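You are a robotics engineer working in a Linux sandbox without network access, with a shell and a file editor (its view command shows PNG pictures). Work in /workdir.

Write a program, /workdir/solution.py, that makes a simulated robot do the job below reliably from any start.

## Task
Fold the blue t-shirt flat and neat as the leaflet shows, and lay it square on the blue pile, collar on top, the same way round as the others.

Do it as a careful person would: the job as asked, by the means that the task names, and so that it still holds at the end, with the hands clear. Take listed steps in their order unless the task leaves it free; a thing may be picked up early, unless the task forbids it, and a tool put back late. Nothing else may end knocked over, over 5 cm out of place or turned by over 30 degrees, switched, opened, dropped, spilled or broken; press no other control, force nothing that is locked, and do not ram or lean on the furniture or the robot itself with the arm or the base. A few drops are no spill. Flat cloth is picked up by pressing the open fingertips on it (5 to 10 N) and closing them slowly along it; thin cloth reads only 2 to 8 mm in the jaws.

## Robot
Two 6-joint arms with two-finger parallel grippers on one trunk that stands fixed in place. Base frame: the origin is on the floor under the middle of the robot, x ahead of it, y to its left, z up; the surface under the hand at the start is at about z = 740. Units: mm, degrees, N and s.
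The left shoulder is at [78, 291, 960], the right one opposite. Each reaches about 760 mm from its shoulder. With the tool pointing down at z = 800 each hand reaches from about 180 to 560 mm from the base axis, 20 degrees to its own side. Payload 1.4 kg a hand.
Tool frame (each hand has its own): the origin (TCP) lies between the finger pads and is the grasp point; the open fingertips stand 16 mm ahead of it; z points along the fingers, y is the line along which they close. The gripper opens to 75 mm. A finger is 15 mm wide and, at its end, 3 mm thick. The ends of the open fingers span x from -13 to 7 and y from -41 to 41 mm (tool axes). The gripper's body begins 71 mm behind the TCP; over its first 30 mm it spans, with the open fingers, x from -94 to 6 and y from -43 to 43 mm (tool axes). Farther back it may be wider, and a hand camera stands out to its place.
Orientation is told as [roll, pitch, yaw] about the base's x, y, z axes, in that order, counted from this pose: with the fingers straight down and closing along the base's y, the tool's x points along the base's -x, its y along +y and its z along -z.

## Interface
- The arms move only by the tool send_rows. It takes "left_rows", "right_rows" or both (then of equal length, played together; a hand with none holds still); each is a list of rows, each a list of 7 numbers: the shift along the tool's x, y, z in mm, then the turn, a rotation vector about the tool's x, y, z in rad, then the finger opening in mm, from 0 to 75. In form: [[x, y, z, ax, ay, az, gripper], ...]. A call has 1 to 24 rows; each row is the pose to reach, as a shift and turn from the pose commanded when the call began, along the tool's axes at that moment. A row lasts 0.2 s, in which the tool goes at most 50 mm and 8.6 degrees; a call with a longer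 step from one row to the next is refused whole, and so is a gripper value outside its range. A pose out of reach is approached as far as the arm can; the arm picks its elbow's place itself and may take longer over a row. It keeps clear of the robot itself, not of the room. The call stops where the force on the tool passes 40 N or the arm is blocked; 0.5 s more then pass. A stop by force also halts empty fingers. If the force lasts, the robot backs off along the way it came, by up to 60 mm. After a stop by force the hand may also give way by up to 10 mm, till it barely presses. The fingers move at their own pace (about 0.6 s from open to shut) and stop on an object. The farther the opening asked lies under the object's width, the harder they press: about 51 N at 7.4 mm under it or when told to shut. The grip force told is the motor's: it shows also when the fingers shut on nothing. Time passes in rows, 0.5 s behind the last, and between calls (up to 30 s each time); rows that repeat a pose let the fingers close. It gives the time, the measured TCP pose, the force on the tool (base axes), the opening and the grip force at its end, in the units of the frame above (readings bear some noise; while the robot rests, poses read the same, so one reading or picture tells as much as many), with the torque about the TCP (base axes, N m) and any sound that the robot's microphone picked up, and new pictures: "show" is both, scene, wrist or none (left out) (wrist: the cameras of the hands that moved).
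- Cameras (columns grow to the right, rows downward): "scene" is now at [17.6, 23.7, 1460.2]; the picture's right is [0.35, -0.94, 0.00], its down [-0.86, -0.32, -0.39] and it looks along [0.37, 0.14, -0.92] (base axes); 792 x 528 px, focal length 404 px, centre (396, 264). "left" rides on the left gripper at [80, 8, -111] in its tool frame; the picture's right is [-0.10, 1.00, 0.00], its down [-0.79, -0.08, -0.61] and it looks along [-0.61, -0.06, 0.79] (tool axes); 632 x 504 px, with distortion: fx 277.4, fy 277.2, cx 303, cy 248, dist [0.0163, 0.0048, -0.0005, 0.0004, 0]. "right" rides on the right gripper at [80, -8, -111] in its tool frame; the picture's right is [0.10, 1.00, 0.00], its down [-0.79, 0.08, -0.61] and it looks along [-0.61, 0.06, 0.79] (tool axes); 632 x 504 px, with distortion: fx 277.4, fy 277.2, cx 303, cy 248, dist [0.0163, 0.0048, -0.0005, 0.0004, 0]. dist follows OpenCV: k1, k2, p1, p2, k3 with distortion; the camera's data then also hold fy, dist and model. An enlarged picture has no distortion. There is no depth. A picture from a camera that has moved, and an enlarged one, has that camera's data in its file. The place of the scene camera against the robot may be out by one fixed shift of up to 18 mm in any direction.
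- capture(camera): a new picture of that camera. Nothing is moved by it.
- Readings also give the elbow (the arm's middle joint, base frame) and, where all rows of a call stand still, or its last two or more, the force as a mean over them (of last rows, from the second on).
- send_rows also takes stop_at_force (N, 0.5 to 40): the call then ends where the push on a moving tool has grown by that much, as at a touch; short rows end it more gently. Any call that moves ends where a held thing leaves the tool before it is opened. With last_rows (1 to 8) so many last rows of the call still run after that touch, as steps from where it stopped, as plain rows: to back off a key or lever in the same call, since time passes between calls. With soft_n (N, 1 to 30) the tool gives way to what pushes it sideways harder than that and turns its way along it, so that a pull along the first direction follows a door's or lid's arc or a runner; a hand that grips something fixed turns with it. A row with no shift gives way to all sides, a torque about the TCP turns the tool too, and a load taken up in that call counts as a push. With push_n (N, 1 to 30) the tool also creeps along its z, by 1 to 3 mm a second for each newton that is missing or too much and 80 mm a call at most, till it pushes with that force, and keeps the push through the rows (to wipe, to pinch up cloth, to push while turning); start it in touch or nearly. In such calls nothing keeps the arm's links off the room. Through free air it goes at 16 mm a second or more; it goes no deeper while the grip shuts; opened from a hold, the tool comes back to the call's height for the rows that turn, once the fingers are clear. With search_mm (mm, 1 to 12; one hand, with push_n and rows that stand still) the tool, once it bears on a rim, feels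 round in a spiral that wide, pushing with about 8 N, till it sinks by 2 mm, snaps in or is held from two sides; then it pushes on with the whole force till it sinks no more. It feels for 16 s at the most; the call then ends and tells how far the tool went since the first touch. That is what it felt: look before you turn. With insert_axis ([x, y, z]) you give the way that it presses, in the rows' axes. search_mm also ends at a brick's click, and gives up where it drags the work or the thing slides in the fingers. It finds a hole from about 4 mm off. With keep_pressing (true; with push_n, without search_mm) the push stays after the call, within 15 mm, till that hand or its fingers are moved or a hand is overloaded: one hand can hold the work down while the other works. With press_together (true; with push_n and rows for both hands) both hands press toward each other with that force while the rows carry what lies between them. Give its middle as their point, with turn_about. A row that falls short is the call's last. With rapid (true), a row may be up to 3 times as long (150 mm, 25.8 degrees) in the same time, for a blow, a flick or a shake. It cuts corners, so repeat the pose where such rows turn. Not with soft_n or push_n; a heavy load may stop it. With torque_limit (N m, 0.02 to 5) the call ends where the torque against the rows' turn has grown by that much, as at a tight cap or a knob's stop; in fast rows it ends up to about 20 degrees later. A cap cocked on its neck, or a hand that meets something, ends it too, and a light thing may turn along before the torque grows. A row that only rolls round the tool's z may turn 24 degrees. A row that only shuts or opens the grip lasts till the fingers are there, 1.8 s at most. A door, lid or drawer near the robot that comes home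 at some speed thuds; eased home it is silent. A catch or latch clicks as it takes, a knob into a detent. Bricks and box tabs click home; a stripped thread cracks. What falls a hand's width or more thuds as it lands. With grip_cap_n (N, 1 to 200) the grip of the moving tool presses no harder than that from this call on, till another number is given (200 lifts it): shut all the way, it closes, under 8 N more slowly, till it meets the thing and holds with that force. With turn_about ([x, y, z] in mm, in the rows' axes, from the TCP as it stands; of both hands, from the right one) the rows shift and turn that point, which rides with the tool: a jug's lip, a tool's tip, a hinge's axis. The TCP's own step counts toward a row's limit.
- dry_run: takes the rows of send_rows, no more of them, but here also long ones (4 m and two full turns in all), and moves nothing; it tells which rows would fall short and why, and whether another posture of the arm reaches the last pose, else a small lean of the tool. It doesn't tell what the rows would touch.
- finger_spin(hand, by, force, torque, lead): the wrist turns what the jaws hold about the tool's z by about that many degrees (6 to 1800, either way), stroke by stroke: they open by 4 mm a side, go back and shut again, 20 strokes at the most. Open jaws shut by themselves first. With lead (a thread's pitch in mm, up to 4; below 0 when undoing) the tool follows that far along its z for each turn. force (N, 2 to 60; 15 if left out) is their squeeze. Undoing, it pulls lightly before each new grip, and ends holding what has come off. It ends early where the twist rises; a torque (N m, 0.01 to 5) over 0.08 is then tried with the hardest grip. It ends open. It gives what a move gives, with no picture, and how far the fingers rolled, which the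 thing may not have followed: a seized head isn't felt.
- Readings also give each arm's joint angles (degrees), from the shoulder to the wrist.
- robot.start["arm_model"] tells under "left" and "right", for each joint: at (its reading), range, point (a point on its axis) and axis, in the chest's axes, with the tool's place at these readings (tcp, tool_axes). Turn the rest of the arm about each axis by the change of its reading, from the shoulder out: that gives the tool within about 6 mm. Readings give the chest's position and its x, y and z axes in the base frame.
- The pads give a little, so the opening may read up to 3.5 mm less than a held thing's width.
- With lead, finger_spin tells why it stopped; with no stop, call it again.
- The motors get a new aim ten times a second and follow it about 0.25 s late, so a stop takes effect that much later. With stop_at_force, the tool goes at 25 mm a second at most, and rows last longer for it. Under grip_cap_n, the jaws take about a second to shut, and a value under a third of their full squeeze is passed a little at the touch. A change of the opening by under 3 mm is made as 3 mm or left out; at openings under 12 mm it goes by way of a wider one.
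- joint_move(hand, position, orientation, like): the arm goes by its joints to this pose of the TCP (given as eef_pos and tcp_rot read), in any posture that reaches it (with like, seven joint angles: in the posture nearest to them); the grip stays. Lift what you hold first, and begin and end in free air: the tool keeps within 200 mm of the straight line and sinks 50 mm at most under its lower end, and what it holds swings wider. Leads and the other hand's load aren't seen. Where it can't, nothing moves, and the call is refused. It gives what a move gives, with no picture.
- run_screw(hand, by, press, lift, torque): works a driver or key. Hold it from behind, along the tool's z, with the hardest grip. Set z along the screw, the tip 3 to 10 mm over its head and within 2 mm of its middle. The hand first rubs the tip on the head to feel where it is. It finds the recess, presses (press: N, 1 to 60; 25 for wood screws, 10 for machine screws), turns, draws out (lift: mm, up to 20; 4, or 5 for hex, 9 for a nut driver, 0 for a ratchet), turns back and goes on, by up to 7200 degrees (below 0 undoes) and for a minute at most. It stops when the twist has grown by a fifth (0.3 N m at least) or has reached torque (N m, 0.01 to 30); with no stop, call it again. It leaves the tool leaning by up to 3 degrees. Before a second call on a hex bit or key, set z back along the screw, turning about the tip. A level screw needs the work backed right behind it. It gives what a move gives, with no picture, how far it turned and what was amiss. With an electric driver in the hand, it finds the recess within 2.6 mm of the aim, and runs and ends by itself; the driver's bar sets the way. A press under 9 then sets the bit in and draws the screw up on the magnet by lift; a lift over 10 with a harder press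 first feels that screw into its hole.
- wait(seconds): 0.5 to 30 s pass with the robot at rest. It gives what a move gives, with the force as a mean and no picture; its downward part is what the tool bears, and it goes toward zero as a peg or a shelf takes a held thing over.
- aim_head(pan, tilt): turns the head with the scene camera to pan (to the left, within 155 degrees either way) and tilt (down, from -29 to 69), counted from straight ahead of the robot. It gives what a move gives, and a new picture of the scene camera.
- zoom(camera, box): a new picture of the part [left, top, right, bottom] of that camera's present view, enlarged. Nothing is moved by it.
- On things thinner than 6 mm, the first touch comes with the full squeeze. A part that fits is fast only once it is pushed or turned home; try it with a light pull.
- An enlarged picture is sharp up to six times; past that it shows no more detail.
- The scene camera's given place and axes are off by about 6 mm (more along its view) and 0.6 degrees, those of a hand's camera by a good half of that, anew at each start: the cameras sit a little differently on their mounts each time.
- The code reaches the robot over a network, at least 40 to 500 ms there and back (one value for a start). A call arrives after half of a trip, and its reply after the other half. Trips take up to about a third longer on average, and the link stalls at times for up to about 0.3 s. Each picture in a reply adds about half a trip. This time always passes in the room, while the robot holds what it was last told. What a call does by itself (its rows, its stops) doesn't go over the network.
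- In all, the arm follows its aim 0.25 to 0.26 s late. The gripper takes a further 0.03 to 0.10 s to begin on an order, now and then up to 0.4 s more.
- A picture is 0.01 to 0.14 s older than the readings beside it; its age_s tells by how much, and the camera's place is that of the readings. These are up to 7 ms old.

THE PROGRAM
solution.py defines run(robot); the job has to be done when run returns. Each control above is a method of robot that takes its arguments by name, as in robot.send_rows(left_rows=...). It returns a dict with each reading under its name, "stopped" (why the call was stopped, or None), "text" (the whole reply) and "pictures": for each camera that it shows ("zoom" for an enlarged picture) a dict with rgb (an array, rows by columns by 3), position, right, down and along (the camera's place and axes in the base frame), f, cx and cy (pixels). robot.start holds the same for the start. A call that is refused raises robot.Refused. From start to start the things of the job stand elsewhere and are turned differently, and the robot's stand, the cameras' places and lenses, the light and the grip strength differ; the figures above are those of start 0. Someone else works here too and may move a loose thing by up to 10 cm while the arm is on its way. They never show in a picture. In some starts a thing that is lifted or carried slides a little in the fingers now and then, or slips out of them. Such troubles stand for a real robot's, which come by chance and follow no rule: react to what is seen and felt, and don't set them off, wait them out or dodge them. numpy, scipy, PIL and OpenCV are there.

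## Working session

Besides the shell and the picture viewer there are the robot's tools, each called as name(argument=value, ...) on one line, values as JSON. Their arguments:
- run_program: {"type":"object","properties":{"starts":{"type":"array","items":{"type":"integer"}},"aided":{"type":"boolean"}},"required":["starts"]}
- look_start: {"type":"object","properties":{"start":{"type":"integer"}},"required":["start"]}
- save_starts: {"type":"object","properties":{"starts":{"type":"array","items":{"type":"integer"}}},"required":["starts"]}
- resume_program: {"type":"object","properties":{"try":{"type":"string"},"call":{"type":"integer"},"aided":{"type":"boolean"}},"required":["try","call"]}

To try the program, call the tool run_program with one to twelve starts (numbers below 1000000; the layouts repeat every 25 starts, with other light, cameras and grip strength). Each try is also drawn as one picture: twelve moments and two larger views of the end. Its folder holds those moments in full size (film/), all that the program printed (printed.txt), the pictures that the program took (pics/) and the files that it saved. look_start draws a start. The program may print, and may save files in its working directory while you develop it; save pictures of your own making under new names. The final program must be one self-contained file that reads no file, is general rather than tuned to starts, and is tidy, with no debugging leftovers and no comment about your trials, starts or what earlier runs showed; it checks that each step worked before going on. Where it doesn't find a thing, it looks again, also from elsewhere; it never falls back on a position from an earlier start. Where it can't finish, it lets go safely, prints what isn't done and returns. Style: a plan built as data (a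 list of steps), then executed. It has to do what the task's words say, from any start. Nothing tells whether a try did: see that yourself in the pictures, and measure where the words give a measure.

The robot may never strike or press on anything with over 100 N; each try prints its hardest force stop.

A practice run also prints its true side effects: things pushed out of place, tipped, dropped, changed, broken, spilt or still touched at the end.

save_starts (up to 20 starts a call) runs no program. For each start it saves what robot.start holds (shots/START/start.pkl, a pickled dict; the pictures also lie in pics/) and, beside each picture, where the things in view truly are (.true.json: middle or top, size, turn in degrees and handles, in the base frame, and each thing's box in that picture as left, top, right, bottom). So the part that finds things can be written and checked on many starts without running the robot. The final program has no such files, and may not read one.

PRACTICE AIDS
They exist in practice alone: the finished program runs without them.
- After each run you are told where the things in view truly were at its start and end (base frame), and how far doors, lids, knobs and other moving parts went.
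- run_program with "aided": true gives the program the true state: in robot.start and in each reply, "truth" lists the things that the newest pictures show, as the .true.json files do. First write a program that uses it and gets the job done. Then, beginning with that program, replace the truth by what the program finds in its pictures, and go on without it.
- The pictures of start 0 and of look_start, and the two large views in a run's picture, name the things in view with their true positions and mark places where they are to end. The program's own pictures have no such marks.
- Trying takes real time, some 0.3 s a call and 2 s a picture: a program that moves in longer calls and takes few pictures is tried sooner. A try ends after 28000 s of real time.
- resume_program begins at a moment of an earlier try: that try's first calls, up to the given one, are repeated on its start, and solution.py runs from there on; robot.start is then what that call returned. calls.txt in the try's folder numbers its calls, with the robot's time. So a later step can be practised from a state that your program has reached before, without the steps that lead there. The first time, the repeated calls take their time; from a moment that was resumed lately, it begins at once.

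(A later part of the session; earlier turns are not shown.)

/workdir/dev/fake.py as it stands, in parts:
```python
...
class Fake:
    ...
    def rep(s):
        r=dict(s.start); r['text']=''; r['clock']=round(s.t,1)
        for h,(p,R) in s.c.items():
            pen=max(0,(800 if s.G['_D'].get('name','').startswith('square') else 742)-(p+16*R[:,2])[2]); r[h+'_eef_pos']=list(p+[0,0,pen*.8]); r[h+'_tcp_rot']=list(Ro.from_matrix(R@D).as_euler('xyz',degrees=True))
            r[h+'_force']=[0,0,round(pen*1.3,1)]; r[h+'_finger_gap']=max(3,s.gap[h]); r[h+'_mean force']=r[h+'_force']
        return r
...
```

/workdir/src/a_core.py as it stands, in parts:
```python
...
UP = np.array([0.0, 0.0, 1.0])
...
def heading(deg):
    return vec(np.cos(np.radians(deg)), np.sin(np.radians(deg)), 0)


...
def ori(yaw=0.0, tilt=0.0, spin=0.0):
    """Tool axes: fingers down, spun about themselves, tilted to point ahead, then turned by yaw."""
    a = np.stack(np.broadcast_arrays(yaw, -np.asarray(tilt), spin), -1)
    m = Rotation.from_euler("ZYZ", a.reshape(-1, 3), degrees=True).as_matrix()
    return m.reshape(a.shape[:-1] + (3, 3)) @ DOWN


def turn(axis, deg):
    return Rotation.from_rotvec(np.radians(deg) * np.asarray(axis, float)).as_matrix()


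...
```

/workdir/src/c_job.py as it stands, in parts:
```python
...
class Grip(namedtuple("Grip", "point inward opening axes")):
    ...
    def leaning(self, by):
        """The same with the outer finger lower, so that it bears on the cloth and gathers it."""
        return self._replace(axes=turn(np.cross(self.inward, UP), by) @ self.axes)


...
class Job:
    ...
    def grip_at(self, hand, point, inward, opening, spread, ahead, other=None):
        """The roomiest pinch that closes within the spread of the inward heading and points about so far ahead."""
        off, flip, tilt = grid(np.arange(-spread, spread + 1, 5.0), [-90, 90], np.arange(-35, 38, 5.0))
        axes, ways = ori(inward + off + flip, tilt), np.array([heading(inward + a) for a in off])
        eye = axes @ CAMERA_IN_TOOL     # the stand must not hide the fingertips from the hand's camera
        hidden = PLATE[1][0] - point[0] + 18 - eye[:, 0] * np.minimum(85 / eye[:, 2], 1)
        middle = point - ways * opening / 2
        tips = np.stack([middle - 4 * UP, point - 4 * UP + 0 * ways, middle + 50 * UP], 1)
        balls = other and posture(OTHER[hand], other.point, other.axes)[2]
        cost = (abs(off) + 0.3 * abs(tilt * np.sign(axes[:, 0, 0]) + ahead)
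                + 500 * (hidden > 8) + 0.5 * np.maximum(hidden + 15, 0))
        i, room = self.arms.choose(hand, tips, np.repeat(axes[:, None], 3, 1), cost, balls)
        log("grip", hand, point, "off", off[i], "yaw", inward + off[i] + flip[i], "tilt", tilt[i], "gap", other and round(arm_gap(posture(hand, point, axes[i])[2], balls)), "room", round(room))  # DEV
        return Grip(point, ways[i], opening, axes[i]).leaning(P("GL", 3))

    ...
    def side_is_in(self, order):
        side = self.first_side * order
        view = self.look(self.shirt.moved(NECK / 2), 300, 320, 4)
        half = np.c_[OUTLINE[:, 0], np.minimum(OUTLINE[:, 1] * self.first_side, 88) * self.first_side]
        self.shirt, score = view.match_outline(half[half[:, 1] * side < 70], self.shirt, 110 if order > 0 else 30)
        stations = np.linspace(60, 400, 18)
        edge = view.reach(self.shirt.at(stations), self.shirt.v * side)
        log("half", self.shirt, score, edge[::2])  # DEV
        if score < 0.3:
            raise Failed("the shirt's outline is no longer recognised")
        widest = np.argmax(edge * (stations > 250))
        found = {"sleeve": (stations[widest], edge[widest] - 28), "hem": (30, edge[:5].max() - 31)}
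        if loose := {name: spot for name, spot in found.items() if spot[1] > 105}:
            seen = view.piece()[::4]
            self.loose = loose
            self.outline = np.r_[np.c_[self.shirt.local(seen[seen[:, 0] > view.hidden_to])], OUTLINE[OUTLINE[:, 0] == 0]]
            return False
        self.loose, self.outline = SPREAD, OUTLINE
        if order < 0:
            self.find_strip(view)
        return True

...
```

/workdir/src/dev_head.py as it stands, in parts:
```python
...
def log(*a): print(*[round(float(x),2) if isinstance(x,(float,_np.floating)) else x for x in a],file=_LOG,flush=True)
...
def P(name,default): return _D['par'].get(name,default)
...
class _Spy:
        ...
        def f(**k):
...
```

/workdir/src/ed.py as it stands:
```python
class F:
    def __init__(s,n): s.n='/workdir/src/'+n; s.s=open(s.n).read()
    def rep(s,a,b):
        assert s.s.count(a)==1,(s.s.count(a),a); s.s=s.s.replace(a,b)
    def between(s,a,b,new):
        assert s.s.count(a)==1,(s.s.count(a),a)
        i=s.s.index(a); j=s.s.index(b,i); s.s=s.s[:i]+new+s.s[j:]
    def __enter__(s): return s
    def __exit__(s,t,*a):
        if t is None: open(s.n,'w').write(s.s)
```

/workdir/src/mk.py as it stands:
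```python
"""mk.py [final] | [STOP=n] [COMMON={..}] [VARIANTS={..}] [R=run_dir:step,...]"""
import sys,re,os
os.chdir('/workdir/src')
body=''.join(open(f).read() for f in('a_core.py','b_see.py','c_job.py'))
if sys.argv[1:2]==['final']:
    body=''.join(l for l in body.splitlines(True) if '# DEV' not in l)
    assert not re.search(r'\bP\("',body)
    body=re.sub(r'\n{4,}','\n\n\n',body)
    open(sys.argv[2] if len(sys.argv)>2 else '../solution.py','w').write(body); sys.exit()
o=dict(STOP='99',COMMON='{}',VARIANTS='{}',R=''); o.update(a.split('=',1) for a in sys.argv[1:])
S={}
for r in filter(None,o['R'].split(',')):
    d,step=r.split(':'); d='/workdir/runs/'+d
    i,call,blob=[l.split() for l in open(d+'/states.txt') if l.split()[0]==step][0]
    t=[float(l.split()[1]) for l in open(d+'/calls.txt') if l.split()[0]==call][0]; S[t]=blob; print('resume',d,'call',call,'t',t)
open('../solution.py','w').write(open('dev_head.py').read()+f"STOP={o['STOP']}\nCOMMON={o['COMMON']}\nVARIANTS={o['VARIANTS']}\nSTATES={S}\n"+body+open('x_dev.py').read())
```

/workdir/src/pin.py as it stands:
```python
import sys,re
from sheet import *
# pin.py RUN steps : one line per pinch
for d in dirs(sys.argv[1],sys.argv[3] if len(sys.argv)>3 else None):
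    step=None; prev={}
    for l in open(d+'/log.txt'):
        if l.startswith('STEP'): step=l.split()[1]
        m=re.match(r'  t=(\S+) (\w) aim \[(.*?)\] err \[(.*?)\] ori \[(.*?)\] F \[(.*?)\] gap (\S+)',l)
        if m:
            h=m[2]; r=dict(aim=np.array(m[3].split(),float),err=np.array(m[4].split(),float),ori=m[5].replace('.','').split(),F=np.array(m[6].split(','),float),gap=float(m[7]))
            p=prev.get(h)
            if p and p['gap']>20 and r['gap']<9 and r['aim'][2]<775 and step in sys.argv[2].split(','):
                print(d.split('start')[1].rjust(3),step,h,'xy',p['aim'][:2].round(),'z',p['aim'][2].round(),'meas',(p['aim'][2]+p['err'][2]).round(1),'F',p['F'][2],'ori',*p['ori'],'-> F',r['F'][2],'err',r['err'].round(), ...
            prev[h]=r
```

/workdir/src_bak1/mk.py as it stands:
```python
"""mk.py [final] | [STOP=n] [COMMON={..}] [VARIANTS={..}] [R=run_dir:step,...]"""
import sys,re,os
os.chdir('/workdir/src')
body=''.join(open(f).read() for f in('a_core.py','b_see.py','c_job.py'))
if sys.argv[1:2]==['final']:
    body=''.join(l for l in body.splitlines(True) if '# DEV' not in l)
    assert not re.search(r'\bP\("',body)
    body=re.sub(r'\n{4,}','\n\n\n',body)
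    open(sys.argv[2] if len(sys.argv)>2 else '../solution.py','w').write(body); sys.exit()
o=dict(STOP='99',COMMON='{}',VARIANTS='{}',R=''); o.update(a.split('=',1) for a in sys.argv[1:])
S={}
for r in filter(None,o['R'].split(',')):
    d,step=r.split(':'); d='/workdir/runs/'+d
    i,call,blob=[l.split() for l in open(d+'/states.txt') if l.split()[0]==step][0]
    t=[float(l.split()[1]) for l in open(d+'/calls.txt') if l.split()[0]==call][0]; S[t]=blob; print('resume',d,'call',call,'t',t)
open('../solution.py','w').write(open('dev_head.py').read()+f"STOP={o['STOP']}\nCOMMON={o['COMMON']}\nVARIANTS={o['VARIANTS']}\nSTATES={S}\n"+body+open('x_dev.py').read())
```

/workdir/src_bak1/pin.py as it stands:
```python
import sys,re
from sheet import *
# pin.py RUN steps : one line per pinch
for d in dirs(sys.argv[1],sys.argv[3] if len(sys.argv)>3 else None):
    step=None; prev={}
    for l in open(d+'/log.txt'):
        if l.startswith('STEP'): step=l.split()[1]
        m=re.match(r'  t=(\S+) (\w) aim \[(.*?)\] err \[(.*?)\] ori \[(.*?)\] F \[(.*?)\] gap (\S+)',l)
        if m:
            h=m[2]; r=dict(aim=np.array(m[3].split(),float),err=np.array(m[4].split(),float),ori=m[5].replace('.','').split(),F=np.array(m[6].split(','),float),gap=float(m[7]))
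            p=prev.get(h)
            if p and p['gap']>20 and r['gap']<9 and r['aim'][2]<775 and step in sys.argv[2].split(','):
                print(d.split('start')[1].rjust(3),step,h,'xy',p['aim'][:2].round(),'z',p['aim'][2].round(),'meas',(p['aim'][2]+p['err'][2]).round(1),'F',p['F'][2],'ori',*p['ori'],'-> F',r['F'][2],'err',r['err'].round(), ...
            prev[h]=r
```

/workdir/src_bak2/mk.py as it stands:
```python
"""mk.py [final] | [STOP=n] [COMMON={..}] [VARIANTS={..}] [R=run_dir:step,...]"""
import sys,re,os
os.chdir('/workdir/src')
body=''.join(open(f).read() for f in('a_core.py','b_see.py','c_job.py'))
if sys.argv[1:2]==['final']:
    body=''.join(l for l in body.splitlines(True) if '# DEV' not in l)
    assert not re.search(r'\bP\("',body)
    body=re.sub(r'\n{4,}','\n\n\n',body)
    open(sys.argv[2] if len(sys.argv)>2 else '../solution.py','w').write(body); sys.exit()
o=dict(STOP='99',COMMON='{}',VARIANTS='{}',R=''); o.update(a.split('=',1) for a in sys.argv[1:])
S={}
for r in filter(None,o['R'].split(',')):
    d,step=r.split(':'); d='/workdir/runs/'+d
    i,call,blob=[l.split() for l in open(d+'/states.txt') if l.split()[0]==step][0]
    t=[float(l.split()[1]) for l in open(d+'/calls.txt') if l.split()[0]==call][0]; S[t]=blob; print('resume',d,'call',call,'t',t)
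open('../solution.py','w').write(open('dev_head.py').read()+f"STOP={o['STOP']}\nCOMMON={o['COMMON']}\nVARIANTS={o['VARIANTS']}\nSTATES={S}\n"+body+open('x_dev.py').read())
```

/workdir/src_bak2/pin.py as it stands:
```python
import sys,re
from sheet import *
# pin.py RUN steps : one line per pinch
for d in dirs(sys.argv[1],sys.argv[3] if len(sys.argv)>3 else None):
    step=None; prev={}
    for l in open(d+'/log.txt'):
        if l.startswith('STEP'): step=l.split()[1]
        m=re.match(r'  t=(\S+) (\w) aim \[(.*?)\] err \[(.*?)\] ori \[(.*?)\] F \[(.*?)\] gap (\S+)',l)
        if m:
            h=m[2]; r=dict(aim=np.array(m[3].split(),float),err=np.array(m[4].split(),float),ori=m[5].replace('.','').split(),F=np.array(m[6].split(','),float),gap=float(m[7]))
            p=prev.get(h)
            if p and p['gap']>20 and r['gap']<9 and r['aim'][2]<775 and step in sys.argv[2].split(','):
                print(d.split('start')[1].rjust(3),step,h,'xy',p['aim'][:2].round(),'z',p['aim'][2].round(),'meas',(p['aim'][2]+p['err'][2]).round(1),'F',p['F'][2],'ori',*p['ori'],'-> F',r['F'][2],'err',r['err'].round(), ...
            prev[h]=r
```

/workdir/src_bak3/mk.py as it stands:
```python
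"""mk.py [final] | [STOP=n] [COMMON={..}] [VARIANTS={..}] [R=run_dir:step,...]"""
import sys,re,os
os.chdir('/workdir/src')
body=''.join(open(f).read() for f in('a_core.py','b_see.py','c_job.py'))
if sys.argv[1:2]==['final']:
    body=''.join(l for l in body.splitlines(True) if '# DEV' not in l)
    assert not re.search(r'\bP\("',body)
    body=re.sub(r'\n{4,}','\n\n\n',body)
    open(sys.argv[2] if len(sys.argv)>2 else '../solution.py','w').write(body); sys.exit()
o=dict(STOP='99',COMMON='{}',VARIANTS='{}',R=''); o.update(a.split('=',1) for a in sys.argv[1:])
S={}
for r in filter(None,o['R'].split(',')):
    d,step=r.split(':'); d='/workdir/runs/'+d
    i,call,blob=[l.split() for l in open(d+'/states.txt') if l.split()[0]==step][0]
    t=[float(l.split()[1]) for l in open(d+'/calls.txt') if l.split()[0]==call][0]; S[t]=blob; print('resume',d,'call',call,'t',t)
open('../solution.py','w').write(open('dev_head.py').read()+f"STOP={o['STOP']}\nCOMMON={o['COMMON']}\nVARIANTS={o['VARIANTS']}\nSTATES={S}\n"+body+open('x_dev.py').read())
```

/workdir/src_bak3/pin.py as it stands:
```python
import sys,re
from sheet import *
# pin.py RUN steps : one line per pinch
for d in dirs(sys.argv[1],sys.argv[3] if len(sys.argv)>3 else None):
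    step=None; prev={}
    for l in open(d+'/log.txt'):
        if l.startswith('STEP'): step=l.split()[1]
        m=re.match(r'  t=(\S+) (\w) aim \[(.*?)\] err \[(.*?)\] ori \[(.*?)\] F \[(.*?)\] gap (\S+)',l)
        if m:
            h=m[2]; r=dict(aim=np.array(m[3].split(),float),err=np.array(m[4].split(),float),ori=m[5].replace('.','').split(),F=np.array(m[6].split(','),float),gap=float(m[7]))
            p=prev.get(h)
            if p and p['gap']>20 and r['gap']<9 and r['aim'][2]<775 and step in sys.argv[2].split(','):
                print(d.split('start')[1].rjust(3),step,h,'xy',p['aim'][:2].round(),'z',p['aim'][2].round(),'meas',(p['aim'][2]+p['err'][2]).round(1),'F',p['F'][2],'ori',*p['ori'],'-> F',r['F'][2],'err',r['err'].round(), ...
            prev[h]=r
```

```bash
cd /workdir/src; python3 - <<'E'
from ed import F
with F('c_job.py') as f:
    f.rep('''        axes, ways = ori(inward + off + flip, tilt), np.array([heading(inward + a) for a in off])
''','''        ways = np.array([heading(inward + a) for a in off])
        axes = turn(np.cross(ways, UP), P("GL", 3)) @ ori(inward + off + flip, tilt)
''')
    f.rep('''axes[i]).leaning(P("GL", 3))''','axes[i])')
    f.rep('''(30, edge[:5].max() - 31)}''','''(30, min(edge[:5].max(), 165) - 31)}''')
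E
python3 mk.py STOP=4; timeout 560 python3 fake.py; cat ../dev/fake.py | head -50; grep -h "^grip" /tmp/fk/{4,15,7,0}/log.txt
```

```text
0 t 80 cpu 1 {} {}
1 t 72 cpu 1 {} {'4travel': -1.49}
2 t 91 cpu 1 {} {'2course': -4.0}
3 t 72 cpu 1 {} {'4travel': -1.49}
4 t 78 cpu 1 {} {}
5 t 77 cpu 1 {} {'2course': -1.0}
6 t 91 cpu 1 {} {}
7 t 100 cpu 1 {} {'2grip': -3.0, '2course': -10.0, '4course': -2.0}
8 t 81 cpu 1 {} {'4grip': -2.0}
9 t 95 cpu 1 {} {'2course': -6.0, '4course': -1.0}
10 t 79 cpu 1 {} {}
11 t 72 cpu 1 {} {'4travel': -1.49}
12 t 82 cpu 1 {} {'4grip': -3.0}
13 t 91 cpu 1 {} {'2course': -3.0}
14 t 83 cpu 1 {} {'4grip': -3.0}
15 t 80 cpu 1 {} {}
16 t 72 cpu 1 {} {}
17 t 75 cpu 1 {} {}
18 t 75 cpu 1 {} {}
19 t 93 cpu 1 {} {}
20 t 93 cpu 1 {} {}
21 t 72 cpu 1 {} {}
22 t 75 cpu 1 {} {}
23 t 93 cpu 1 {} {'2course': -6.0}
24 t 78 cpu 1 {} {}
import pickle,json,numpy as np,sys
from scipy.spatial.transform import Rotation as Ro
D=np.diag([-1.,1,-1])
class Fake:
    class Refused(Exception): pass
    def __init__(s,k,G):
        s.G=G; s.start=pickle.load(open(f'/workdir/shots/{k}/start.pkl','rb'))
        s.T=[t for c in['scene','left','right'] for t in json.load(open(f'/workdir/shots/{k}/pics/000_{c}.true.json'))['things']]
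        s.start['truth']=s.T; s.t=0; s.gap={h:75 for h in('left','right')}; s.bad={}
        s.c={h:(np.array(s.start[h+'_eef_pos']),Ro.from_euler('xyz',s.start[h+'_tcp_rot'],degrees=True).as_matrix()@D) for h in('left','right')}
    def rep(s):
        r=dict(s.start); r['text']=''; r['clock']=round(s.t,1)
        for h,(p,R) in s.c.items():
            pen=max(0,(800 if s.G['_D'].get('name','').startswith('square') else 742)-(p+16*R[:,2])[2]); r[h+'_eef_pos']=list(p+[0,0,pen*.8]); r[h+'_tcp_rot']=list(Ro.from_matrix(R@D).as_euler('xyz',degrees=True))
            r[h+'_force']=[0,0,round(pen*1.3,1)]; r[h+'_finger_gap']=max(3,s.gap[h]); r[h+'_mean force']=r[h+'_force']
        return r
    def send_rows(s,left_rows=None,right_rows=None,**k):
        c0=dict(s.c); rows={h:r for h,r in(('left',left_rows),('right',right_rows)) if r}; n=len(list(rows.values())[0]); assert n<=24
        for i in range(n):
            for h,r in rows.items():
                p0,R0=c0[h]; p=p0+R0@r[i][:3]; R=R0@Ro.from_rotvec(r[i][3:6]).as_matrix()
                assert np.linalg.norm(p-s.c[h][0])<=50 and s.G['angle_between'](R,s.c[h][1])<=8.6,(np.linalg.norm(p-s.c[h][0]),s.G['angle_between'](R,s.c[h][1]))
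                s.c[h]=(p,R); s.gap[h]=r[i][6]
            P={h:s.G['posture'](h,p+16*R[:,2],R) for h,(p,R) in s.c.items()}; rad=s.G['RADII']
            chk={'arms':s.G['arm_gap'](P['left'][2],P['right'][2])-5}
            for h in P:
                chk[h+' joint']=P[h][1]; chk[h+' plate']=(s.G['box_gap'](P[h][2][8:],*s.G['PLATE'])-rad[8:]).min()-5; chk[h+' table']=(P[h][2][8:-1,2]-rad[8:-1]).min()-740
            for t in s.T:
                if 'shirt' in t['name'] or 'size' not in t or 'centre' not in t or t['name'] in('table','leaflet'): continue
                hs=np.array(t['size'])/2; Rz=s.G['turn'](s.G['UP'],t.get('yaw',0))
                for h in P:
                    p,R=s.c[h]; tips=np.array([p+R@[0,g*s.gap[h]/2,10] for g in(-1,1)])
                    chk[t['name']+h]=min((s.G['box_gap']((P[h][2][8:]-t['centre'])@Rz,-hs,hs)-rad[8:]).min(),s.G['box_gap']((tips-t['centre'])@Rz,-hs,hs).min()-6)-15
            for a,v in chk.items():
                if v<0: k=(a,int(s.t//10)*10); s.bad[k]=min(s.bad.get(k,0),round(float(v),1))
            s.t+=.2
        s.t+=.9; return s.rep()
    def __getattr__(s,n): return lambda *a,**k: s.rep()
if __name__=='__main__':
    G={}; exec(compile(open('/workdir/solution.py').read(),'solution.py','exec'),G)
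    for k in sys.argv[1:]:
        f=Fake(k,G); import time; t=time.time()
        try: G['run'](f)
        except G['Failed'] as e: print('Failed',e)
        print('start',k,'sim t',round(f.t),'cpu',round(time.time()-t,1),f.bad)
grip left [548.7  85.  740. ] off 0.0 yaw -0.7 tilt 15.0 gap None room 18
grip right [237.6  -4.3 740. ] off 0.0 yaw -0.7 tilt -10.0 gap 37 room 3
grip left [548.7  85.  740. ] off 0.0 yaw -0.7 tilt 15.0 gap 37 room 1
grip right [ 534.7 -245.2  740. ] off 0.0 yaw -0.7 tilt 20.0 gap None room 42
grip left [ 225.9 -148.4  740. ] off 15.0 yaw 14.3 tilt -10.0 gap 53 room 3
grip right [ 534.7 -245.2  740. ] off 0.0 yaw -0.7 tilt 5.0 gap 53 room 16
grip left [560.4 163.9 740. ] off 0.0 yaw -1.4 tilt 15.0 gap None room 17
grip right [248.2  78.5 740. ] off 0.0 yaw -1.4 tilt -10.0 gap 40 room 4
grip left [560.4 163.9 740. ] off 0.0 yaw -1.4 tilt 10.0 gap 40 room 6
grip right [ 540.4 -246.4  740. ] off 0.0 yaw -1.4 tilt 20.0 gap None room 42
grip left [ 232.8 -145.8  740. ] off 10.0 yaw 188.6 tilt 20.0 gap 67 room 0
grip right [ 540.4 -246.4  740. ] off 0.0 yaw -1.4 tilt 20.0 gap 67 room 23
grip right [ 495.6 -171.3  740. ] off 0.0 yaw -1.1 tilt 20.0 gap None room 42
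grip left [190.  -72.4 740. ] off 20.0 yaw 18.9 tilt -25.0 gap 30 room -3
grip right [ 495.6 -171.3  740. ] off 0.0 yaw -1.1 tilt 20.0 gap 30 room 6
grip left [519.6 239.3 740. ] off 0.0 yaw -1.1 tilt 20.0 gap None room 42
grip right [207.9 152.3 740. ] off -15.0 yaw -196.1 tilt 35.0 gap 57 room 4
grip left [519.6 239.3 740. ] off 0.0 yaw -1.1 tilt 10.0 gap 58 room 16
grip right [ 602.8 -160.9  740. ] off 0.0 yaw 5.4 tilt 20.0 gap None room 27
grip left [285.4 -97.5 740. ] off 5.0 yaw 10.4 tilt -10.0 gap 45 room 2
grip right [ 602.8 -160.9  740. ] off 0.0 yaw 5.4 tilt 20.0 gap 45 room 2
grip left [553.  259.6 740. ] off 0.0 yaw 5.4 tilt 20.0 gap None room 23
grip right [253.1 137.9 740. ] off -5.0 yaw -179.6 tilt 15.0 gap 67 room 1
grip left [553.  259.6 740. ] off 0.0 yaw 5.4 tilt 20.0 gap 67 room 23
```

```bash
cd /workdir/src; python3 mk.py
```

```text
(no output)
```

run_program(starts=[103,119,115,107,108,112,104,122,102,113,120,117], aided=true)

```text
start 103: the program ran to its end; ended at 280 s after 192 calls; force stops 0; side effects: none; picture: runs/040_start103/film.png
truly, at the start (base frame, mm): blue t-shirt middle [428.0, 0.0, 742.0], its own corners (two of the hem, then the upper outer ends) [[197.0, -167.0, 742.0], [197.0, 166.0, 742.0], [543.0, 252.0, 743.0], [543.0, -252.0, 743.0]], the middle of its top edge [631.0, 0.0, 742.0], 100% lying open; folded blue t-shirt middle [373.0, 442.0, 771.0], turned -115.0 degrees; folded blue t-shirt middle [382.0, 446.0, 750.0], turned -117.0 degrees
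truly, at the end (base frame, mm): blue t-shirt middle [316.0, 427.0, 798.0], its own corners (two of the hem, then the upper outer ends) [[423.0, 496.0, 791.0], [306.0, 374.0, 783.0], [372.0, 450.0, 791.0], [336.0, 374.0, 801.0]], the middle of its top edge [429.0, 409.0, 783.0], 25% lying open; red pillar candle middle [237.0, 620.0, 771.0], turned 90.0 degrees; candle socket middle [237.0, 705.0, 748.0], turned 90.0 degrees; folded blue t-shirt middle [362.0, 430.0, 771.0], turned -105.0 degrees; folded blue t-shirt middle [370.0, 424.0, 750.0], turned -106.0 degrees; top frame middle [352.0, 660.0, 746.0], turned -90.0 degrees; lantern base middle [357.0, 830.0, 752.0], turned -90.0 degrees; lantern roof middle [497.0, 660.0, 772.0], turned -90.0 degrees
Could not slide the pile back to its place: the pile is not in sight.
Not done: slide the pile back to its place

start 119: the program ran to its end; ended at 141 s after 68 calls; force stops 0; side effects: none; picture: runs/040_start119/film.png
truly, at the start (base frame, mm): blue t-shirt middle [410.0, -55.0, 742.0], its own corners (two of the hem, then the upper outer ends) [[176.0, -218.0, 742.0], [181.0, 115.0, 742.0], [529.0, 195.0, 743.0], [521.0, -309.0, 743.0]], the middle of its top edge [613.0, -58.0, 742.0], 100% lying open; folded blue t-shirt middle [327.0, 365.0, 771.0], turned -113.0 degrees; folded blue t-shirt middle [336.0, 370.0, 750.0], turned -116.0 degrees
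truly, at the end (base frame, mm): blue t-shirt middle [472.0, -42.0, 748.0], its own corners (two of the hem, then the upper outer ends) [[260.0, -112.0, 767.0], [239.0, 5.0, 768.0], [582.0, -71.0, 754.0], [597.0, 3.0, 754.0]], the middle of its top edge [671.0, -30.0, 742.0], 52% lying open; red pillar candle middle [237.0, 570.0, 771.0], turned 90.0 degrees; candle socket middle [237.0, 655.0, 748.0], turned 90.0 degrees; folded blue t-shirt middle [327.0, 365.0, 771.0], turned -113.0 degrees; top frame middle [352.0, 610.0, 746.0], turned -90.0 degrees; folded blue t-shirt middle [336.0, 370.0, 750.0], turned -116.0 degrees; lantern base middle [357.0, 780.0, 752.0], turned -90.0 degrees; lantern roof middle [497.0, 610.0, 772.0], turned -90.0 degrees
Could not fold the hem to the collar: the cloth's edge is not where it was seen.
Not done: fold the hem to the collar; turn the packet round; slide the pile within reach of both hands; turn the packet over onto the pile; square it on the pile

start 115: the program ran to its end; ended at 79 s after 48 calls; force stops 0; side effects: none; picture: runs/040_start115/film.png
truly, at the start (base frame, mm): blue t-shirt middle [456.0, -60.0, 742.0], its own corners (two of the hem, then the upper outer ends) [[221.0, -221.0, 742.0], [229.0, 112.0, 742.0], [575.0, 188.0, 742.0], [565.0, -315.0, 743.0]], the middle of its top edge [659.0, -65.0, 742.0], 100% lying open; folded blue t-shirt middle [470.0, 322.0, 771.0], turned -74.0 degrees; folded blue t-shirt middle [480.0, 334.0, 750.0], turned -76.0 degrees
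truly, at the end (base frame, mm): blue t-shirt middle [455.0, -59.0, 745.0], its own corners (two of the hem, then the upper outer ends) [[225.0, -193.0, 742.0], [228.0, 5.0, 758.0], [567.0, 4.0, 765.0], [572.0, -275.0, 742.0]], the middle of its top edge [655.0, -23.0, 742.0], 76% lying open; red pillar candle middle [287.0, 570.0, 771.0], turned 90.0 degrees; candle socket middle [287.0, 655.0, 748.0], turned 90.0 degrees; top frame middle [402.0, 610.0, 746.0], turned -90.0 degrees; folded blue t-shirt middle [470.0, 322.0, 771.0], turned -74.0 degrees; lantern base middle [407.0, 780.0, 752.0], turned -90.0 degrees; folded blue t-shirt middle [480.0, 334.0, 750.0], turned -76.0 degrees
Could not fold the second side and sleeve in: the fingertips did not meet the table.
Not done: fold the second side and sleeve in; make room at the hem; fold the hem to the collar; turn the packet round; slide the pile within reach of both hands; turn the packet over onto the pile; square it on the pile

start 107: the program ran to its end; ended at 238 s after 141 calls; force stops 0; side effects: none; picture: runs/040_start107/film.png
truly, at the start (base frame, mm): blue t-shirt middle [401.0, 57.0, 742.0], its own corners (two of the hem, then the upper outer ends) [[166.0, -105.0, 742.0], [173.0, 228.0, 742.0], [521.0, 307.0, 743.0], [510.0, -198.0, 743.0]], the middle of its top edge [604.0, 53.0, 742.0], 100% lying open; folded blue t-shirt middle [353.0, 452.0, 771.0], turned -89.0 degrees; folded blue t-shirt middle [363.0, 455.0, 750.0], turned -92.0 degrees; leaflet middle [732.0, 392.0, 873.0], turned -86.0 degrees
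truly, at the end (base frame, mm): blue t-shirt middle [345.0, 441.0, 795.0], its own corners (two of the hem, then the upper outer ends) [[417.0, 524.0, 791.0], [434.0, 386.0, 785.0], [411.0, 458.0, 787.0], [394.0, 410.0, 800.0]], the middle of its top edge [467.0, 452.0, 783.0], 29% lying open; red pillar candle middle [237.0, 670.0, 771.0], turned 90.0 degrees; folded blue t-shirt middle [353.0, 442.0, 771.0], turned -85.0 degrees; folded blue t-shirt middle [364.0, 446.0, 750.0], turned -86.0 degrees; candle socket middle [237.0, 755.0, 748.0], turned 90.0 degrees; top frame middle [352.0, 710.0, 746.0], turned -90.0 degrees
The shirt is folded and lies on the pile.

start 108: the program ran to its end; ended at 272 s after 174 calls; force stops 0; side effects: class pile was pushed out of place; picture: runs/040_start108/film.png
truly, at the start (base frame, mm): blue t-shirt middle [528.0, 50.0, 742.0], its own corners (two of the hem, then the upper outer ends) [[297.0, -116.0, 742.0], [296.0, 217.0, 742.0], [643.0, 303.0, 743.0], [643.0, -202.0, 743.0]], the middle of its top edge [731.0, 50.0, 742.0], 100% lying open
truly, at the end (base frame, mm): blue t-shirt middle [549.0, 517.0, 794.0], its own corners (two of the hem, then the upper outer ends) [[671.0, 607.0, 790.0], [597.0, 427.0, 776.0], [589.0, 547.0, 786.0], [580.0, 479.0, 799.0]], the middle of its top edge [662.0, 484.0, 783.0], 31% lying open; red pillar candle middle [337.0, 670.0, 771.0], turned 90.0 degrees; candle socket middle [337.0, 755.0, 748.0], turned 90.0 degrees
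Could not slide the pile back to its place: the hand has no room to slide the pile.
Not done: slide the pile back to its place

start 112: the program ran to its end; ended at 244 s after 128 calls; force stops 0; side effects: none; picture: runs/040_start112/film.png
truly, at the start (base frame, mm): blue t-shirt middle [528.0, 100.0, 742.0], its own corners (two of the hem, then the upper outer ends) [[297.0, -66.0, 742.0], [296.0, 267.0, 742.0], [643.0, 353.0, 743.0], [643.0, -152.0, 743.0]], the middle of its top edge [731.0, 100.0, 742.0], 100% lying open; folded blue t-shirt middle [468.0, 488.0, 771.0], turned -60.0 degrees; folded blue t-shirt middle [474.0, 493.0, 750.0], turned -63.0 degrees
truly, at the end (base frame, mm): blue t-shirt middle [466.0, 500.0, 792.0], its own corners (two of the hem, then the upper outer ends) [[501.0, 630.0, 771.0], [585.0, 503.0, 786.0], [503.0, 560.0, 787.0], [514.0, 486.0, 804.0]], the middle of its top edge [561.0, 563.0, 780.0], 29% lying open; red pillar candle middle [337.0, 720.0, 771.0], turned 90.0 degrees; folded blue t-shirt middle [467.0, 489.0, 771.0], turned -62.0 degrees; folded blue t-shirt middle [486.0, 472.0, 750.0], turned -63.0 degrees; candle socket middle [337.0, 805.0, 748.0], turned 90.0 degrees
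The shirt is folded and lies on the pile.

start 104: the program ran to its end; ended at 102 s after 54 calls; force stops 3, the hardest at 52 N; side effects: none; picture: runs/040_start104/film.png
truly, at the start (base frame, mm): blue t-shirt middle [447.0, -140.0, 742.0], its own corners (two of the hem, then the upper outer ends) [[214.0, -304.0, 742.0], [218.0, 29.0, 742.0], [565.0, 111.0, 743.0], [559.0, -394.0, 743.0]], the middle of its top edge [650.0, -143.0, 742.0], 100% lying open; folded blue t-shirt middle [464.0, 295.0, 771.0], turned -117.0 degrees; folded blue t-shirt middle [473.0, 299.0, 750.0], turned -120.0 degrees
truly, at the end (base frame, mm): blue t-shirt middle [450.0, -51.0, 745.0], its own corners (two of the hem, then the upper outer ends) [[217.0, -185.0, 742.0], [221.0, 28.0, 757.0], [582.0, -51.0, 755.0], [564.0, -270.0, 741.0]], the middle of its top edge [648.0, -26.0, 742.0], 78% lying open; red pillar candle middle [287.0, 520.0, 771.0], turned 90.0 degrees; candle socket middle [287.0, 605.0, 748.0], turned 90.0 degrees; top frame middle [402.0, 560.0, 746.0], turned -90.0 degrees; lantern base middle [407.0, 730.0, 752.0], turned -90.0 degrees; folded blue t-shirt middle [464.0, 295.0, 771.0], turned -117.0 degrees; folded blue t-shirt middle [473.0, 299.0, 750.0], turned -120.0 degrees
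Could not fold the second side and sleeve in: the fingertips did not meet the table.
Not done: fold the second side and sleeve in; make room at the hem; fold the hem to the collar; turn the packet round; slide the pile within reach of both hands; turn the packet over onto the pile; square it on the pile

start 122: the program ran to its end; ended at 224 s after 139 calls; force stops 0; side effects: none; picture: runs/040_start122/film.png
truly, at the start (base frame, mm): blue t-shirt middle [478.0, 50.0, 742.0], its own corners (two of the hem, then the upper outer ends) [[247.0, -117.0, 742.0], [247.0, 216.0, 742.0], [593.0, 302.0, 743.0], [593.0, -202.0, 743.0]], the middle of its top edge [681.0, 50.0, 742.0], 100% lying open; folded blue t-shirt middle [467.0, 448.0, 771.0], turned -66.0 degrees; folded blue t-shirt middle [474.0, 454.0, 750.0], turned -68.0 degrees
truly, at the end (base frame, mm): blue t-shirt middle [433.0, 460.0, 795.0], its own corners (two of the hem, then the upper outer ends) [[505.0, 545.0, 788.0], [564.0, 477.0, 793.0], [453.0, 512.0, 801.0], [470.0, 433.0, 804.0]], the middle of its top edge [521.0, 520.0, 789.0], 26% lying open; red pillar candle middle [286.0, 670.0, 771.0], turned 93.0 degrees; candle socket middle [287.0, 755.0, 748.0], turned 90.0 degrees; folded blue t-shirt middle [454.0, 456.0, 771.0], turned -64.0 degrees; top frame middle [402.0, 710.0, 746.0], turned -90.0 degrees; folded blue t-shirt middle [474.0, 427.0, 750.0], turned -65.0 degrees
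Could not slide the pile back to its place: the fingers came down on something beside the pile.
Not done: slide the pile back to its place

start 102: the program ran to its end; ended at 268 s after 148 calls; force stops 2, the hardest at 49 N; side effects: none; picture: runs/040_start102/film.png
truly, at the start (base frame, mm): blue t-shirt middle [406.0, 14.0, 742.0], its own corners (two of the hem, then the upper outer ends) [[175.0, -153.0, 742.0], [174.0, 180.0, 742.0], [519.0, 267.0, 743.0], [522.0, -238.0, 743.0]], the middle of its top edge [609.0, 15.0, 742.0], 100% lying open; folded blue t-shirt middle [356.0, 450.0, 771.0], turned -111.0 degrees; folded blue t-shirt middle [366.0, 453.0, 750.0], turned -114.0 degrees
truly, at the end (base frame, mm): blue t-shirt middle [322.0, 480.0, 803.0], its own corners (two of the hem, then the upper outer ends) [[422.0, 483.0, 786.0], [381.0, 432.0, 814.0], [389.0, 460.0, 797.0], [343.0, 468.0, 841.0]], the middle of its top edge [414.0, 468.0, 788.0], 22% lying open; red pillar candle middle [237.0, 620.0, 771.0], turned 90.0 degrees; folded blue t-shirt middle [357.0, 456.0, 771.0], turned -109.0 degrees; candle socket middle [237.0, 705.0, 748.0], turned 90.0 degrees; folded blue t-shirt middle [357.0, 419.0, 750.0], turned -109.0 degrees; top frame middle [352.0, 660.0, 746.0], turned -90.0 degrees; lantern roof middle [497.0, 660.0, 772.0], turned -90.0 degrees; lantern base middle [357.0, 830.0, 752.0], turned -90.0 degrees
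Could not slide the pile back to its place: the pile is not in sight.
Not done: slide the pile back to its place

start 113: the program ran to its end; ended at 277 s after 153 calls; force stops 0; side effects: none; picture: runs/040_start113/film.png
truly, at the start (base frame, mm): blue t-shirt middle [408.0, 23.0, 742.0], its own corners (two of the hem, then the upper outer ends) [[175.0, -142.0, 742.0], [178.0, 191.0, 742.0], [525.0, 274.0, 743.0], [521.0, -230.0, 743.0]], the middle of its top edge [611.0, 22.0, 742.0], 100% lying open; folded blue t-shirt middle [374.0, 436.0, 771.0], turned -101.0 degrees; folded blue t-shirt middle [383.0, 434.0, 750.0], turned -103.0 degrees; leaflet middle [732.0, 385.0, 873.0], turned -94.0 degrees
truly, at the end (base frame, mm): blue t-shirt middle [361.0, 422.0, 795.0], its own corners (two of the hem, then the upper outer ends) [[480.0, 455.0, 786.0], [443.0, 359.0, 783.0], [402.0, 465.0, 791.0], [368.0, 363.0, 803.0]], the middle of its top edge [474.0, 391.0, 783.0], 28% lying open; red pillar candle middle [237.0, 620.0, 771.0], turned 90.0 degrees; candle socket middle [237.0, 705.0, 748.0], turned 90.0 degrees; folded blue t-shirt middle [375.0, 421.0, 771.0], turned -99.0 degrees; folded blue t-shirt middle [384.0, 413.0, 750.0], turned -100.0 degrees; top frame middle [352.0, 660.0, 746.0], turned -90.0 degrees; lantern base middle [357.0, 830.0, 752.0], turned -90.0 degrees
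The shirt is folded and lies on the pile.

start 120: the program ran to its end; ended at 243 s after 143 calls; force stops 0; side effects: none; picture: runs/040_start120/film.png
truly, at the start (base frame, mm): blue t-shirt middle [412.0, -56.0, 742.0], its own corners (two of the hem, then the upper outer ends) [[179.0, -221.0, 742.0], [182.0, 112.0, 742.0], [529.0, 195.0, 743.0], [525.0, -309.0, 743.0]], the middle of its top edge [615.0, -58.0, 742.0], 100% lying open; folded blue t-shirt middle [367.0, 316.0, 771.0], turned -78.0 degrees; folded blue t-shirt middle [378.0, 328.0, 750.0], turned -81.0 degrees
truly, at the end (base frame, mm): blue t-shirt middle [347.0, 316.0, 794.0], its own corners (two of the hem, then the upper outer ends) [[415.0, 410.0, 788.0], [461.0, 288.0, 788.0], [389.0, 378.0, 797.0], [395.0, 262.0, 793.0]], the middle of its top edge [451.0, 358.0, 785.0], 27% lying open; red pillar candle middle [237.0, 570.0, 771.0], turned 90.0 degrees; candle socket middle [237.0, 655.0, 748.0], turned 90.0 degrees; top frame middle [352.0, 610.0, 746.0], turned -90.0 degrees; folded blue t-shirt middle [363.0, 313.0, 771.0], turned -74.0 degrees; folded blue t-shirt middle [375.0, 318.0, 750.0], turned -75.0 degrees; lantern base middle [357.0, 780.0, 752.0], turned -90.0 degrees; lantern roof middle [497.0, 610.0, 772.0], turned -90.0 degrees
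The shirt is folded and lies on the pile.

start 117: the program ran to its end; ended at 208 s after 125 calls; force stops 0; side effects: none; picture: runs/040_start117/film.png
truly, at the start (base frame, mm): blue t-shirt middle [497.0, 55.0, 742.0], its own corners (two of the hem, then the upper outer ends) [[260.0, -103.0, 742.0], [272.0, 230.0, 742.0], [621.0, 303.0, 743.0], [603.0, -201.0, 743.0]], the middle of its top edge [700.0, 48.0, 742.0], 100% lying open; folded blue t-shirt middle [397.0, 413.0, 771.0], turned -96.0 degrees; folded blue t-shirt middle [407.0, 410.0, 750.0], turned -99.0 degrees
truly, at the end (base frame, mm): blue t-shirt middle [402.0, 406.0, 791.0], its own corners (two of the hem, then the upper outer ends) [[501.0, 491.0, 780.0], [496.0, 318.0, 777.0], [458.0, 429.0, 788.0], [438.0, 375.0, 791.0]], the middle of its top edge [513.0, 401.0, 770.0], 31% lying open; red pillar candle middle [337.0, 670.0, 771.0], turned 90.0 degrees; folded blue t-shirt middle [391.0, 408.0, 771.0], turned -94.0 degrees; folded blue t-shirt middle [400.0, 404.0, 750.0], turned -95.0 degrees; candle socket middle [337.0, 755.0, 748.0], turned 90.0 degrees; top frame middle [452.0, 710.0, 746.0], turned -90.0 degrees
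The shirt is folded and lies on the pile.
```

```bash
cd /workdir/src; cat > dig.sh <<'E'
# dig.sh RUN start from to [grep -v pattern]
awk -v a="^STEP $3 " -v b="^STEP $4 " '$0~a{p=1} $0~b{p=0} p' ../runs/$1_start$2/log.txt | grep -v "^zoom\|TRUTH\|hardest press" | grep -v "${5:-zzzz}" | cut -c1-175
E
for s in 115 104; do echo == $s; bash dig.sh 040 $s 4 5 "^course" | head -24; done; grep -c MISSED ../runs/040_start*/log.txt | cut -c18- | tr '\n' ' '; python3 pin.py 040 2,4,6 | awk '{print $1,$2,$3,$NF}' | tr '\n' ';'
```

```text
== 115
STEP 4 fold the second side and sleeve in call 23 t 42.6
grip right [ 551.7 -250.2  740. ] off 0.0 yaw -0.07 tilt 20.0 gap None room 42
grip left [ 241.8 -156.8  740. ] off 20.0 yaw 199.93 tilt 20.0 gap 62 room -3
grip right [ 551.7 -250.2  740. ] off 0.0 yaw -0.07 tilt 20.0 gap 62 room 20
  t=49.0 l aim [422.    0.3 851.6] err [ 1.4  3.2 -0. ] ori [-114.   15.   -7.] F [-2.4, 2.5, -0.3] gap 74.7
  t=49.0 r aim [ 499.7 -385.8  837.1] err [1.  0.7 1.9] ori [-13.  16.   2.] F [-0.6, 0.1, -0.2] gap 74.7
  t=50.9 l aim [ 247.6 -172.8  794. ] err [  8.9 -13.6  -2.2] ori [-160.   20.    1.] F [-1.5, 3.0, -0.6] gap 74.7
  t=50.9 r aim [ 551.7 -265.2  794. ] err [-0.9 -0.5  0.5] ori [-1. 20.  3.] F [-2.8, 0.3, 0.6] gap 74.7
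  t=51.8 l aim [ 247.6 -172.8  794. ] err [ 1.6 -5.9  0.6] ori [-160.   20.   -1.] F [0.2, -0.9, 0.0] gap 74.7
  t=52.7 r aim [ 551.7 -265.2  764.4] err [0.6 0.2 1.5] ori [-1. 20.  3.] F [-0.2, -0.1, -0.2] gap 74.7
  t=52.7 l aim [ 247.6 -172.8  764.4] err [-8.2 14.5  2.6] ori [-158.   20.   -7.] F [0.5, -2.0, -0.1] gap 74.7
sighted right [16. -5.  0.] 0.56 h 3
sighted left [-14. -10.   0.] 0.81 h 3
  t=54.3 r aim [ 569.7 -269.8  762.4] err [0. 0. 0.] ori [-1. 20.  3.] F [-0.7, 0.2, -0.2] gap 30.3
  t=54.3 l aim [ 229.3 -165.2  764.2] err [0. 0. 0.] ori [-158.   20.   -7.] F [0.7, -1.4, -0.1] gap 34.0
> left hand out of reach, approached as far as the arm can: row 1 (row 1: the arm would meet the robot's body; short by 3.0 mm and 0.0 degrees)
  t=55.2 r aim [ 569.7 -269.8  759. ] err [-1.4  0.2 -0.2] ori [-1. 20.  3.] F [-0.1, 1.2, -0.6] gap 30.3
  t=55.2 l aim [ 229.3 -165.2  760.9] err [-0.4  0.5  0.2] ori [-158.   20.   -7.] F [1.0, -2.4, 0.2] gap 34.0
  t=56.1 r aim [ 569.7 -269.8  755.6] err [-1.3  0.2  0.2] ori [-1. 20.  3.] F [-0.9, 0.3, 0.0] gap 30.3
  t=56.1 l aim [ 229.3 -165.2  757.6] err [-0.5  0.7  3.4] ori [-158.   20.   -7.] F [0.2, -1.4, 0.6] gap 34.0
> left hand out of reach, approached as far as the arm can: row 1 (row 1: the arm would meet the robot's body; short by 3.0 mm and 0.0 degrees)
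  t=57.0 r aim [ 569.7 -269.8  752.2] err [-1.7 -0.4 -1.3] ori [-1. 20.  3.] F [-3.3, -0.2, 0.2] gap 30.3
  t=57.0 l aim [ 228.8 -164.6  761. ] err [0. 0. 0.] ori [-158.   20.   -7.] F [1.8, -1.1, -0.8] gap 34.0
> left hand out of reach, approached as far as the arm can: row 1 (row 1: the arm would meet the robot's body; short by 3.0 mm and 0.0 degrees)
== 104
STEP 4 fold the second side and sleeve in call 28 t 56.4
grip right [ 543.5 -254.9  740. ] off 0.0 yaw -0.29 tilt 20.0 gap None room 42
grip left [ 234.  -160.3  740. ] off 20.0 yaw 199.71 tilt 20.0 gap 64 room -2
grip right [ 543.5 -254.9  740. ] off 0.0 yaw -0.29 tilt 20.0 gap 64 room 22
  t=63.8 l aim [417.8  -4.8 851.4] err [ 6.2 -3.6 -1.8] ori [-115.   14.   -5.] F [1.0, -1.2, 0.2] gap 74.9
  t=63.8 r aim [ 492.2 -387.4  836.1] err [ 1.8 -1.2  4.8] ori [-13.  16.   1.] F [-1.1, -0.1, 0.4] gap 74.9
  t=66.1 l aim [ 239.7 -176.3  794. ] err [ 11.5 -20.8  -6.6] ori [-161.   19.    2.] F [-2.1, 2.7, -0.8] gap 74.9
  t=66.1 r aim [ 543.4 -269.9  794. ] err [ 1.6 -0.8  3.1] ori [-1. 21.  3.] F [-2.3, -0.5, 0.1] gap 74.9
  t=67.3 l aim [ 239.7 -176.3  794. ] err [ 3.5 -8.4 -1.3] ori [-160.   20.   -1.] F [0.8, -2.0, -0.2] gap 74.9
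  t=68.4 r aim [ 543.4 -269.9  764.4] err [2.1 0.  3.5] ori [-1. 21.  3.] F [0.8, 0.4, 0.3] gap 74.9
  t=68.4 l aim [ 239.7 -176.3  764.4] err [-9.  19.7  1.7] ori [-158.   20.   -8.] F [0.9, -1.9, -0.3] gap 74.9
sighted right [1. 4. 0.] 0.64 h 3
sighted left [-14. -24.   0.] 0.53 h 3
  t=70.6 r aim [ 546.  -266.9  765.3] err [0. 0. 0.] ori [-1. 20.  3.] F [-1.0, 0.2, -0.5] gap 29.6
  t=70.6 l aim [ 229.4 -165.4  762.2] err [0. 0. 0.] ori [-158.   20.   -7.] F [0.0, -2.1, 0.1] gap 34.6
> left hand out of reach, approached as far as the arm can: row 1 (row 1: the arm would meet the robot's body; short by 22.0 mm and 0.0 degrees)
  t=71.8 r aim [ 546.  -266.9  762.1] err [ 0.6  1.1 -0.1] ori [-1. 21.  3.] F [0.2, -0.9, 0.5] gap 29.6
  t=71.8 l aim [ 229.4 -165.4  758.9] err [ 0.4 -0.4  3.1] ori [-158.   20.   -6.] F [-0.7, 0.3, 0.1] gap 34.6
  t=72.9 r aim [ 546.  -266.9  758.8] err [0.3 1.3 0. ] ori [-1. 21.  3.] F [0.0, -0.2, 0.9] gap 29.6
  t=72.9 l aim [ 229.4 -165.4  755.6] err [ 0.4 -0.4  6.3] ori [-158.   20.   -6.] F [-0.6, 0.4, 0.7] gap 34.6
  t=74.1 r aim [ 546.  -266.9  755.6] err [0.3 0.4 1. ] ori [-1. 21.  3.] F [0.9, 0.3, 0.1] gap 29.6
  t=74.1 l aim [ 229.4 -165.4  752.3] err [ 0.3 -0.3  9.6] ori [-158.   20.   -6.] F [0.0, 0.1, 0.1] gap 34.6
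  t=75.2 r aim [ 546.  -266.9  752.3] err [0.4 0.7 1.2] ori [-1. 21.  3.] F [0.2, -0.9, 0.4] gap 29.6
  t=75.2 l aim [ 229.7 -165.8  761.8] err [0. 0. 0.] ori [-158.   20.   -6.] F [-0.8, 0.3, 0.0] gap 34.6
102/log.txt:0 103/log.txt:0 104/log.txt:0 107/log.txt:1 108/log.txt:1 112/log.txt:1 113/log.txt:0 115/log.txt:0 117/log.txt:0 119/log.txt:0 120/log.txt:1 122/log.txt:0 102 2 r 3.1;102 2 l 2.5;102 4 l 1.9;102 4 r 3.4;102 6 l 4.0;102 6 r 4.7;103 2 l 2.9;103 2 r 2.4;103 4 r 2.6;103 4 l 4.1;103 6 l 6.0;103 6 r 3.4;104 2 l 3.0;104 2 r 5.7;107 2 r 2.5;107 2 l 2.2;107 4 l 2.5;107 4 r 0.0;107 4 r 2.5;107 6 l 2.5;107 6 r 4.2;108 2 r 2.3;108 2 l 0.0;108 2 l 2.7;108 4 l 2.7;108 4 r 3.5;108 6 l 4.7;108 6 r 5.9;112 2 r 3.1;112 2 l 0.0;112 2 l 2.5;112 4 l 2.2;112 4 r 3.1;112 6 l 5.3;112 6 r 6.7;113 2 r 3.2;113 2 l 2.0;113 4 l 2.9;113 4 r 2.3;113 6 l 4.6;113 6 r 5.5;115 2 l 2.2;115 2 r 1.9;117 2 r 2.8;117 2 l 5.3;117 4 l 2.5;117 4 r 3.9;117 6 l 4.2;117 6 r 5.3;119 2 l 2.6;119 2 r 2.2;119 4 r 2.6;119 4 l 2.9;120 2 l 2.9;120 2 r 4.0;120 4 r 2.2;120 4 l 1.8;120 4 l 2.4;120 6 l 4.4;120 6 r 2.4;122 2 r 2.6;122 2 l 4.8;122 4 l 2.4;122 4 r 2.9;122 6 l 5.1;122 6 r 3.9;
```

```bash
cd /workdir/src; python3 row.py 040 2,5,6,7,9 230 0.43 10; python3 lay.py 040
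```

```text
102 lay c [-22  -3] neck [84 37] top 830.0 ext u -105 95 v -89 104 | seen [-2.7 18.7] 22.62 0.79 | [  1. -17.   0.] [6. 2. 0.] [  0. -13.   0.] [6. 2. 0.] [20. 30.] 10 len 218.0 pile 0.0
103 lay c [ -2 -21] neck [32 84] top 840.0 ext u -92 89 v -101 100 | seen [44.6  0.3] 43.28 0.54 | [18. 18.  0.] [-5. -1.  0.] [18. 17.  0.] [-5.  0.  0.] [15. 35.] 30 len 181.0 pile 10.0
103 sq c [-42 -18] neck [71 -7] top 837.0 ext u -117 41 v -112 112 | seen [2.2 9.9] 10.21 0.54 |
107 lay c [-8 -3] neck [115  -2] top 819.0 ext u -102 94 v -115 97 | seen [12.9 -9.3] 2.74 0.85 | [ 4. -7.  0.] [ 2. -2.  0.] [ 4. -7.  0.] [2. 0. 0.] [15. 35.] 30 len 222.0 pile 2.0
108 lay c [-15 -12] neck [104 -25] top 821.0 ext u -115 100 v -113 84 | seen [  4.3 -16.7] -4.53 0.78 | [ 0. -7.  0.] [ 7. -7.  0.] [ 0. -7.  0.] [ 7. -2.  0.] [20. 35.] 50 len 219.0 pile -24.0
112 lay c [ 5 -1] neck [117   8] top 818.0 ext u -99 111 v -102 107 | seen [16.1 -5.1] 8.7 0.78 | [ 8. -8.  0.] [10. -1.  0.] [ 8. -7.  0.] [10. -1.  0.] [20. 30.] 50 len 217.0 pile -16.0
113 lay c [-14  -3] neck [103 -16] top 817.0 ext u -101 100 v -97 90 | seen [ 6.9 -5.6] -2.9 0.82 | [  3. -10.   0.] [ 6. -3.  0.] [ 3. -9.  0.] [5. 0. 0.] [15. 35.] 20 len 214.0 pile 2.0
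117 lay c [12 -3] neck [123  -1] top 817.0 ext u -88 115 v -110 99 | seen [23.1 -3.2] -0.9 0.85 | [13. -5.  0.] [12.  0.  0.] [13. -5.  0.] [12.  2.  0.] [20. 30.] 30 len 219.0 pile 0.0
120 lay c [-15   3] neck [94 17] top 820.0 ext u -115 86 v -89 101 | seen [2.8 7.8] 6.39 0.79 | [  3. -14.   0.] [1. 6. 0.] [  3. -13.   0.] [0. 8. 0.] [15. 35.] 30 len 216.0 pile 2.0
122 lay c [-17  -2] neck [92 15] top 815.0 ext u -113 102 v -95 96 | seen [-7.7 11.3] 6.25 0.8 | [3. 0. 0.] [ 4. -1.  0.] [3. 0. 0.] [5. 0. 0.] [15. 35.] 50 len 212.0 pile -11.0
```

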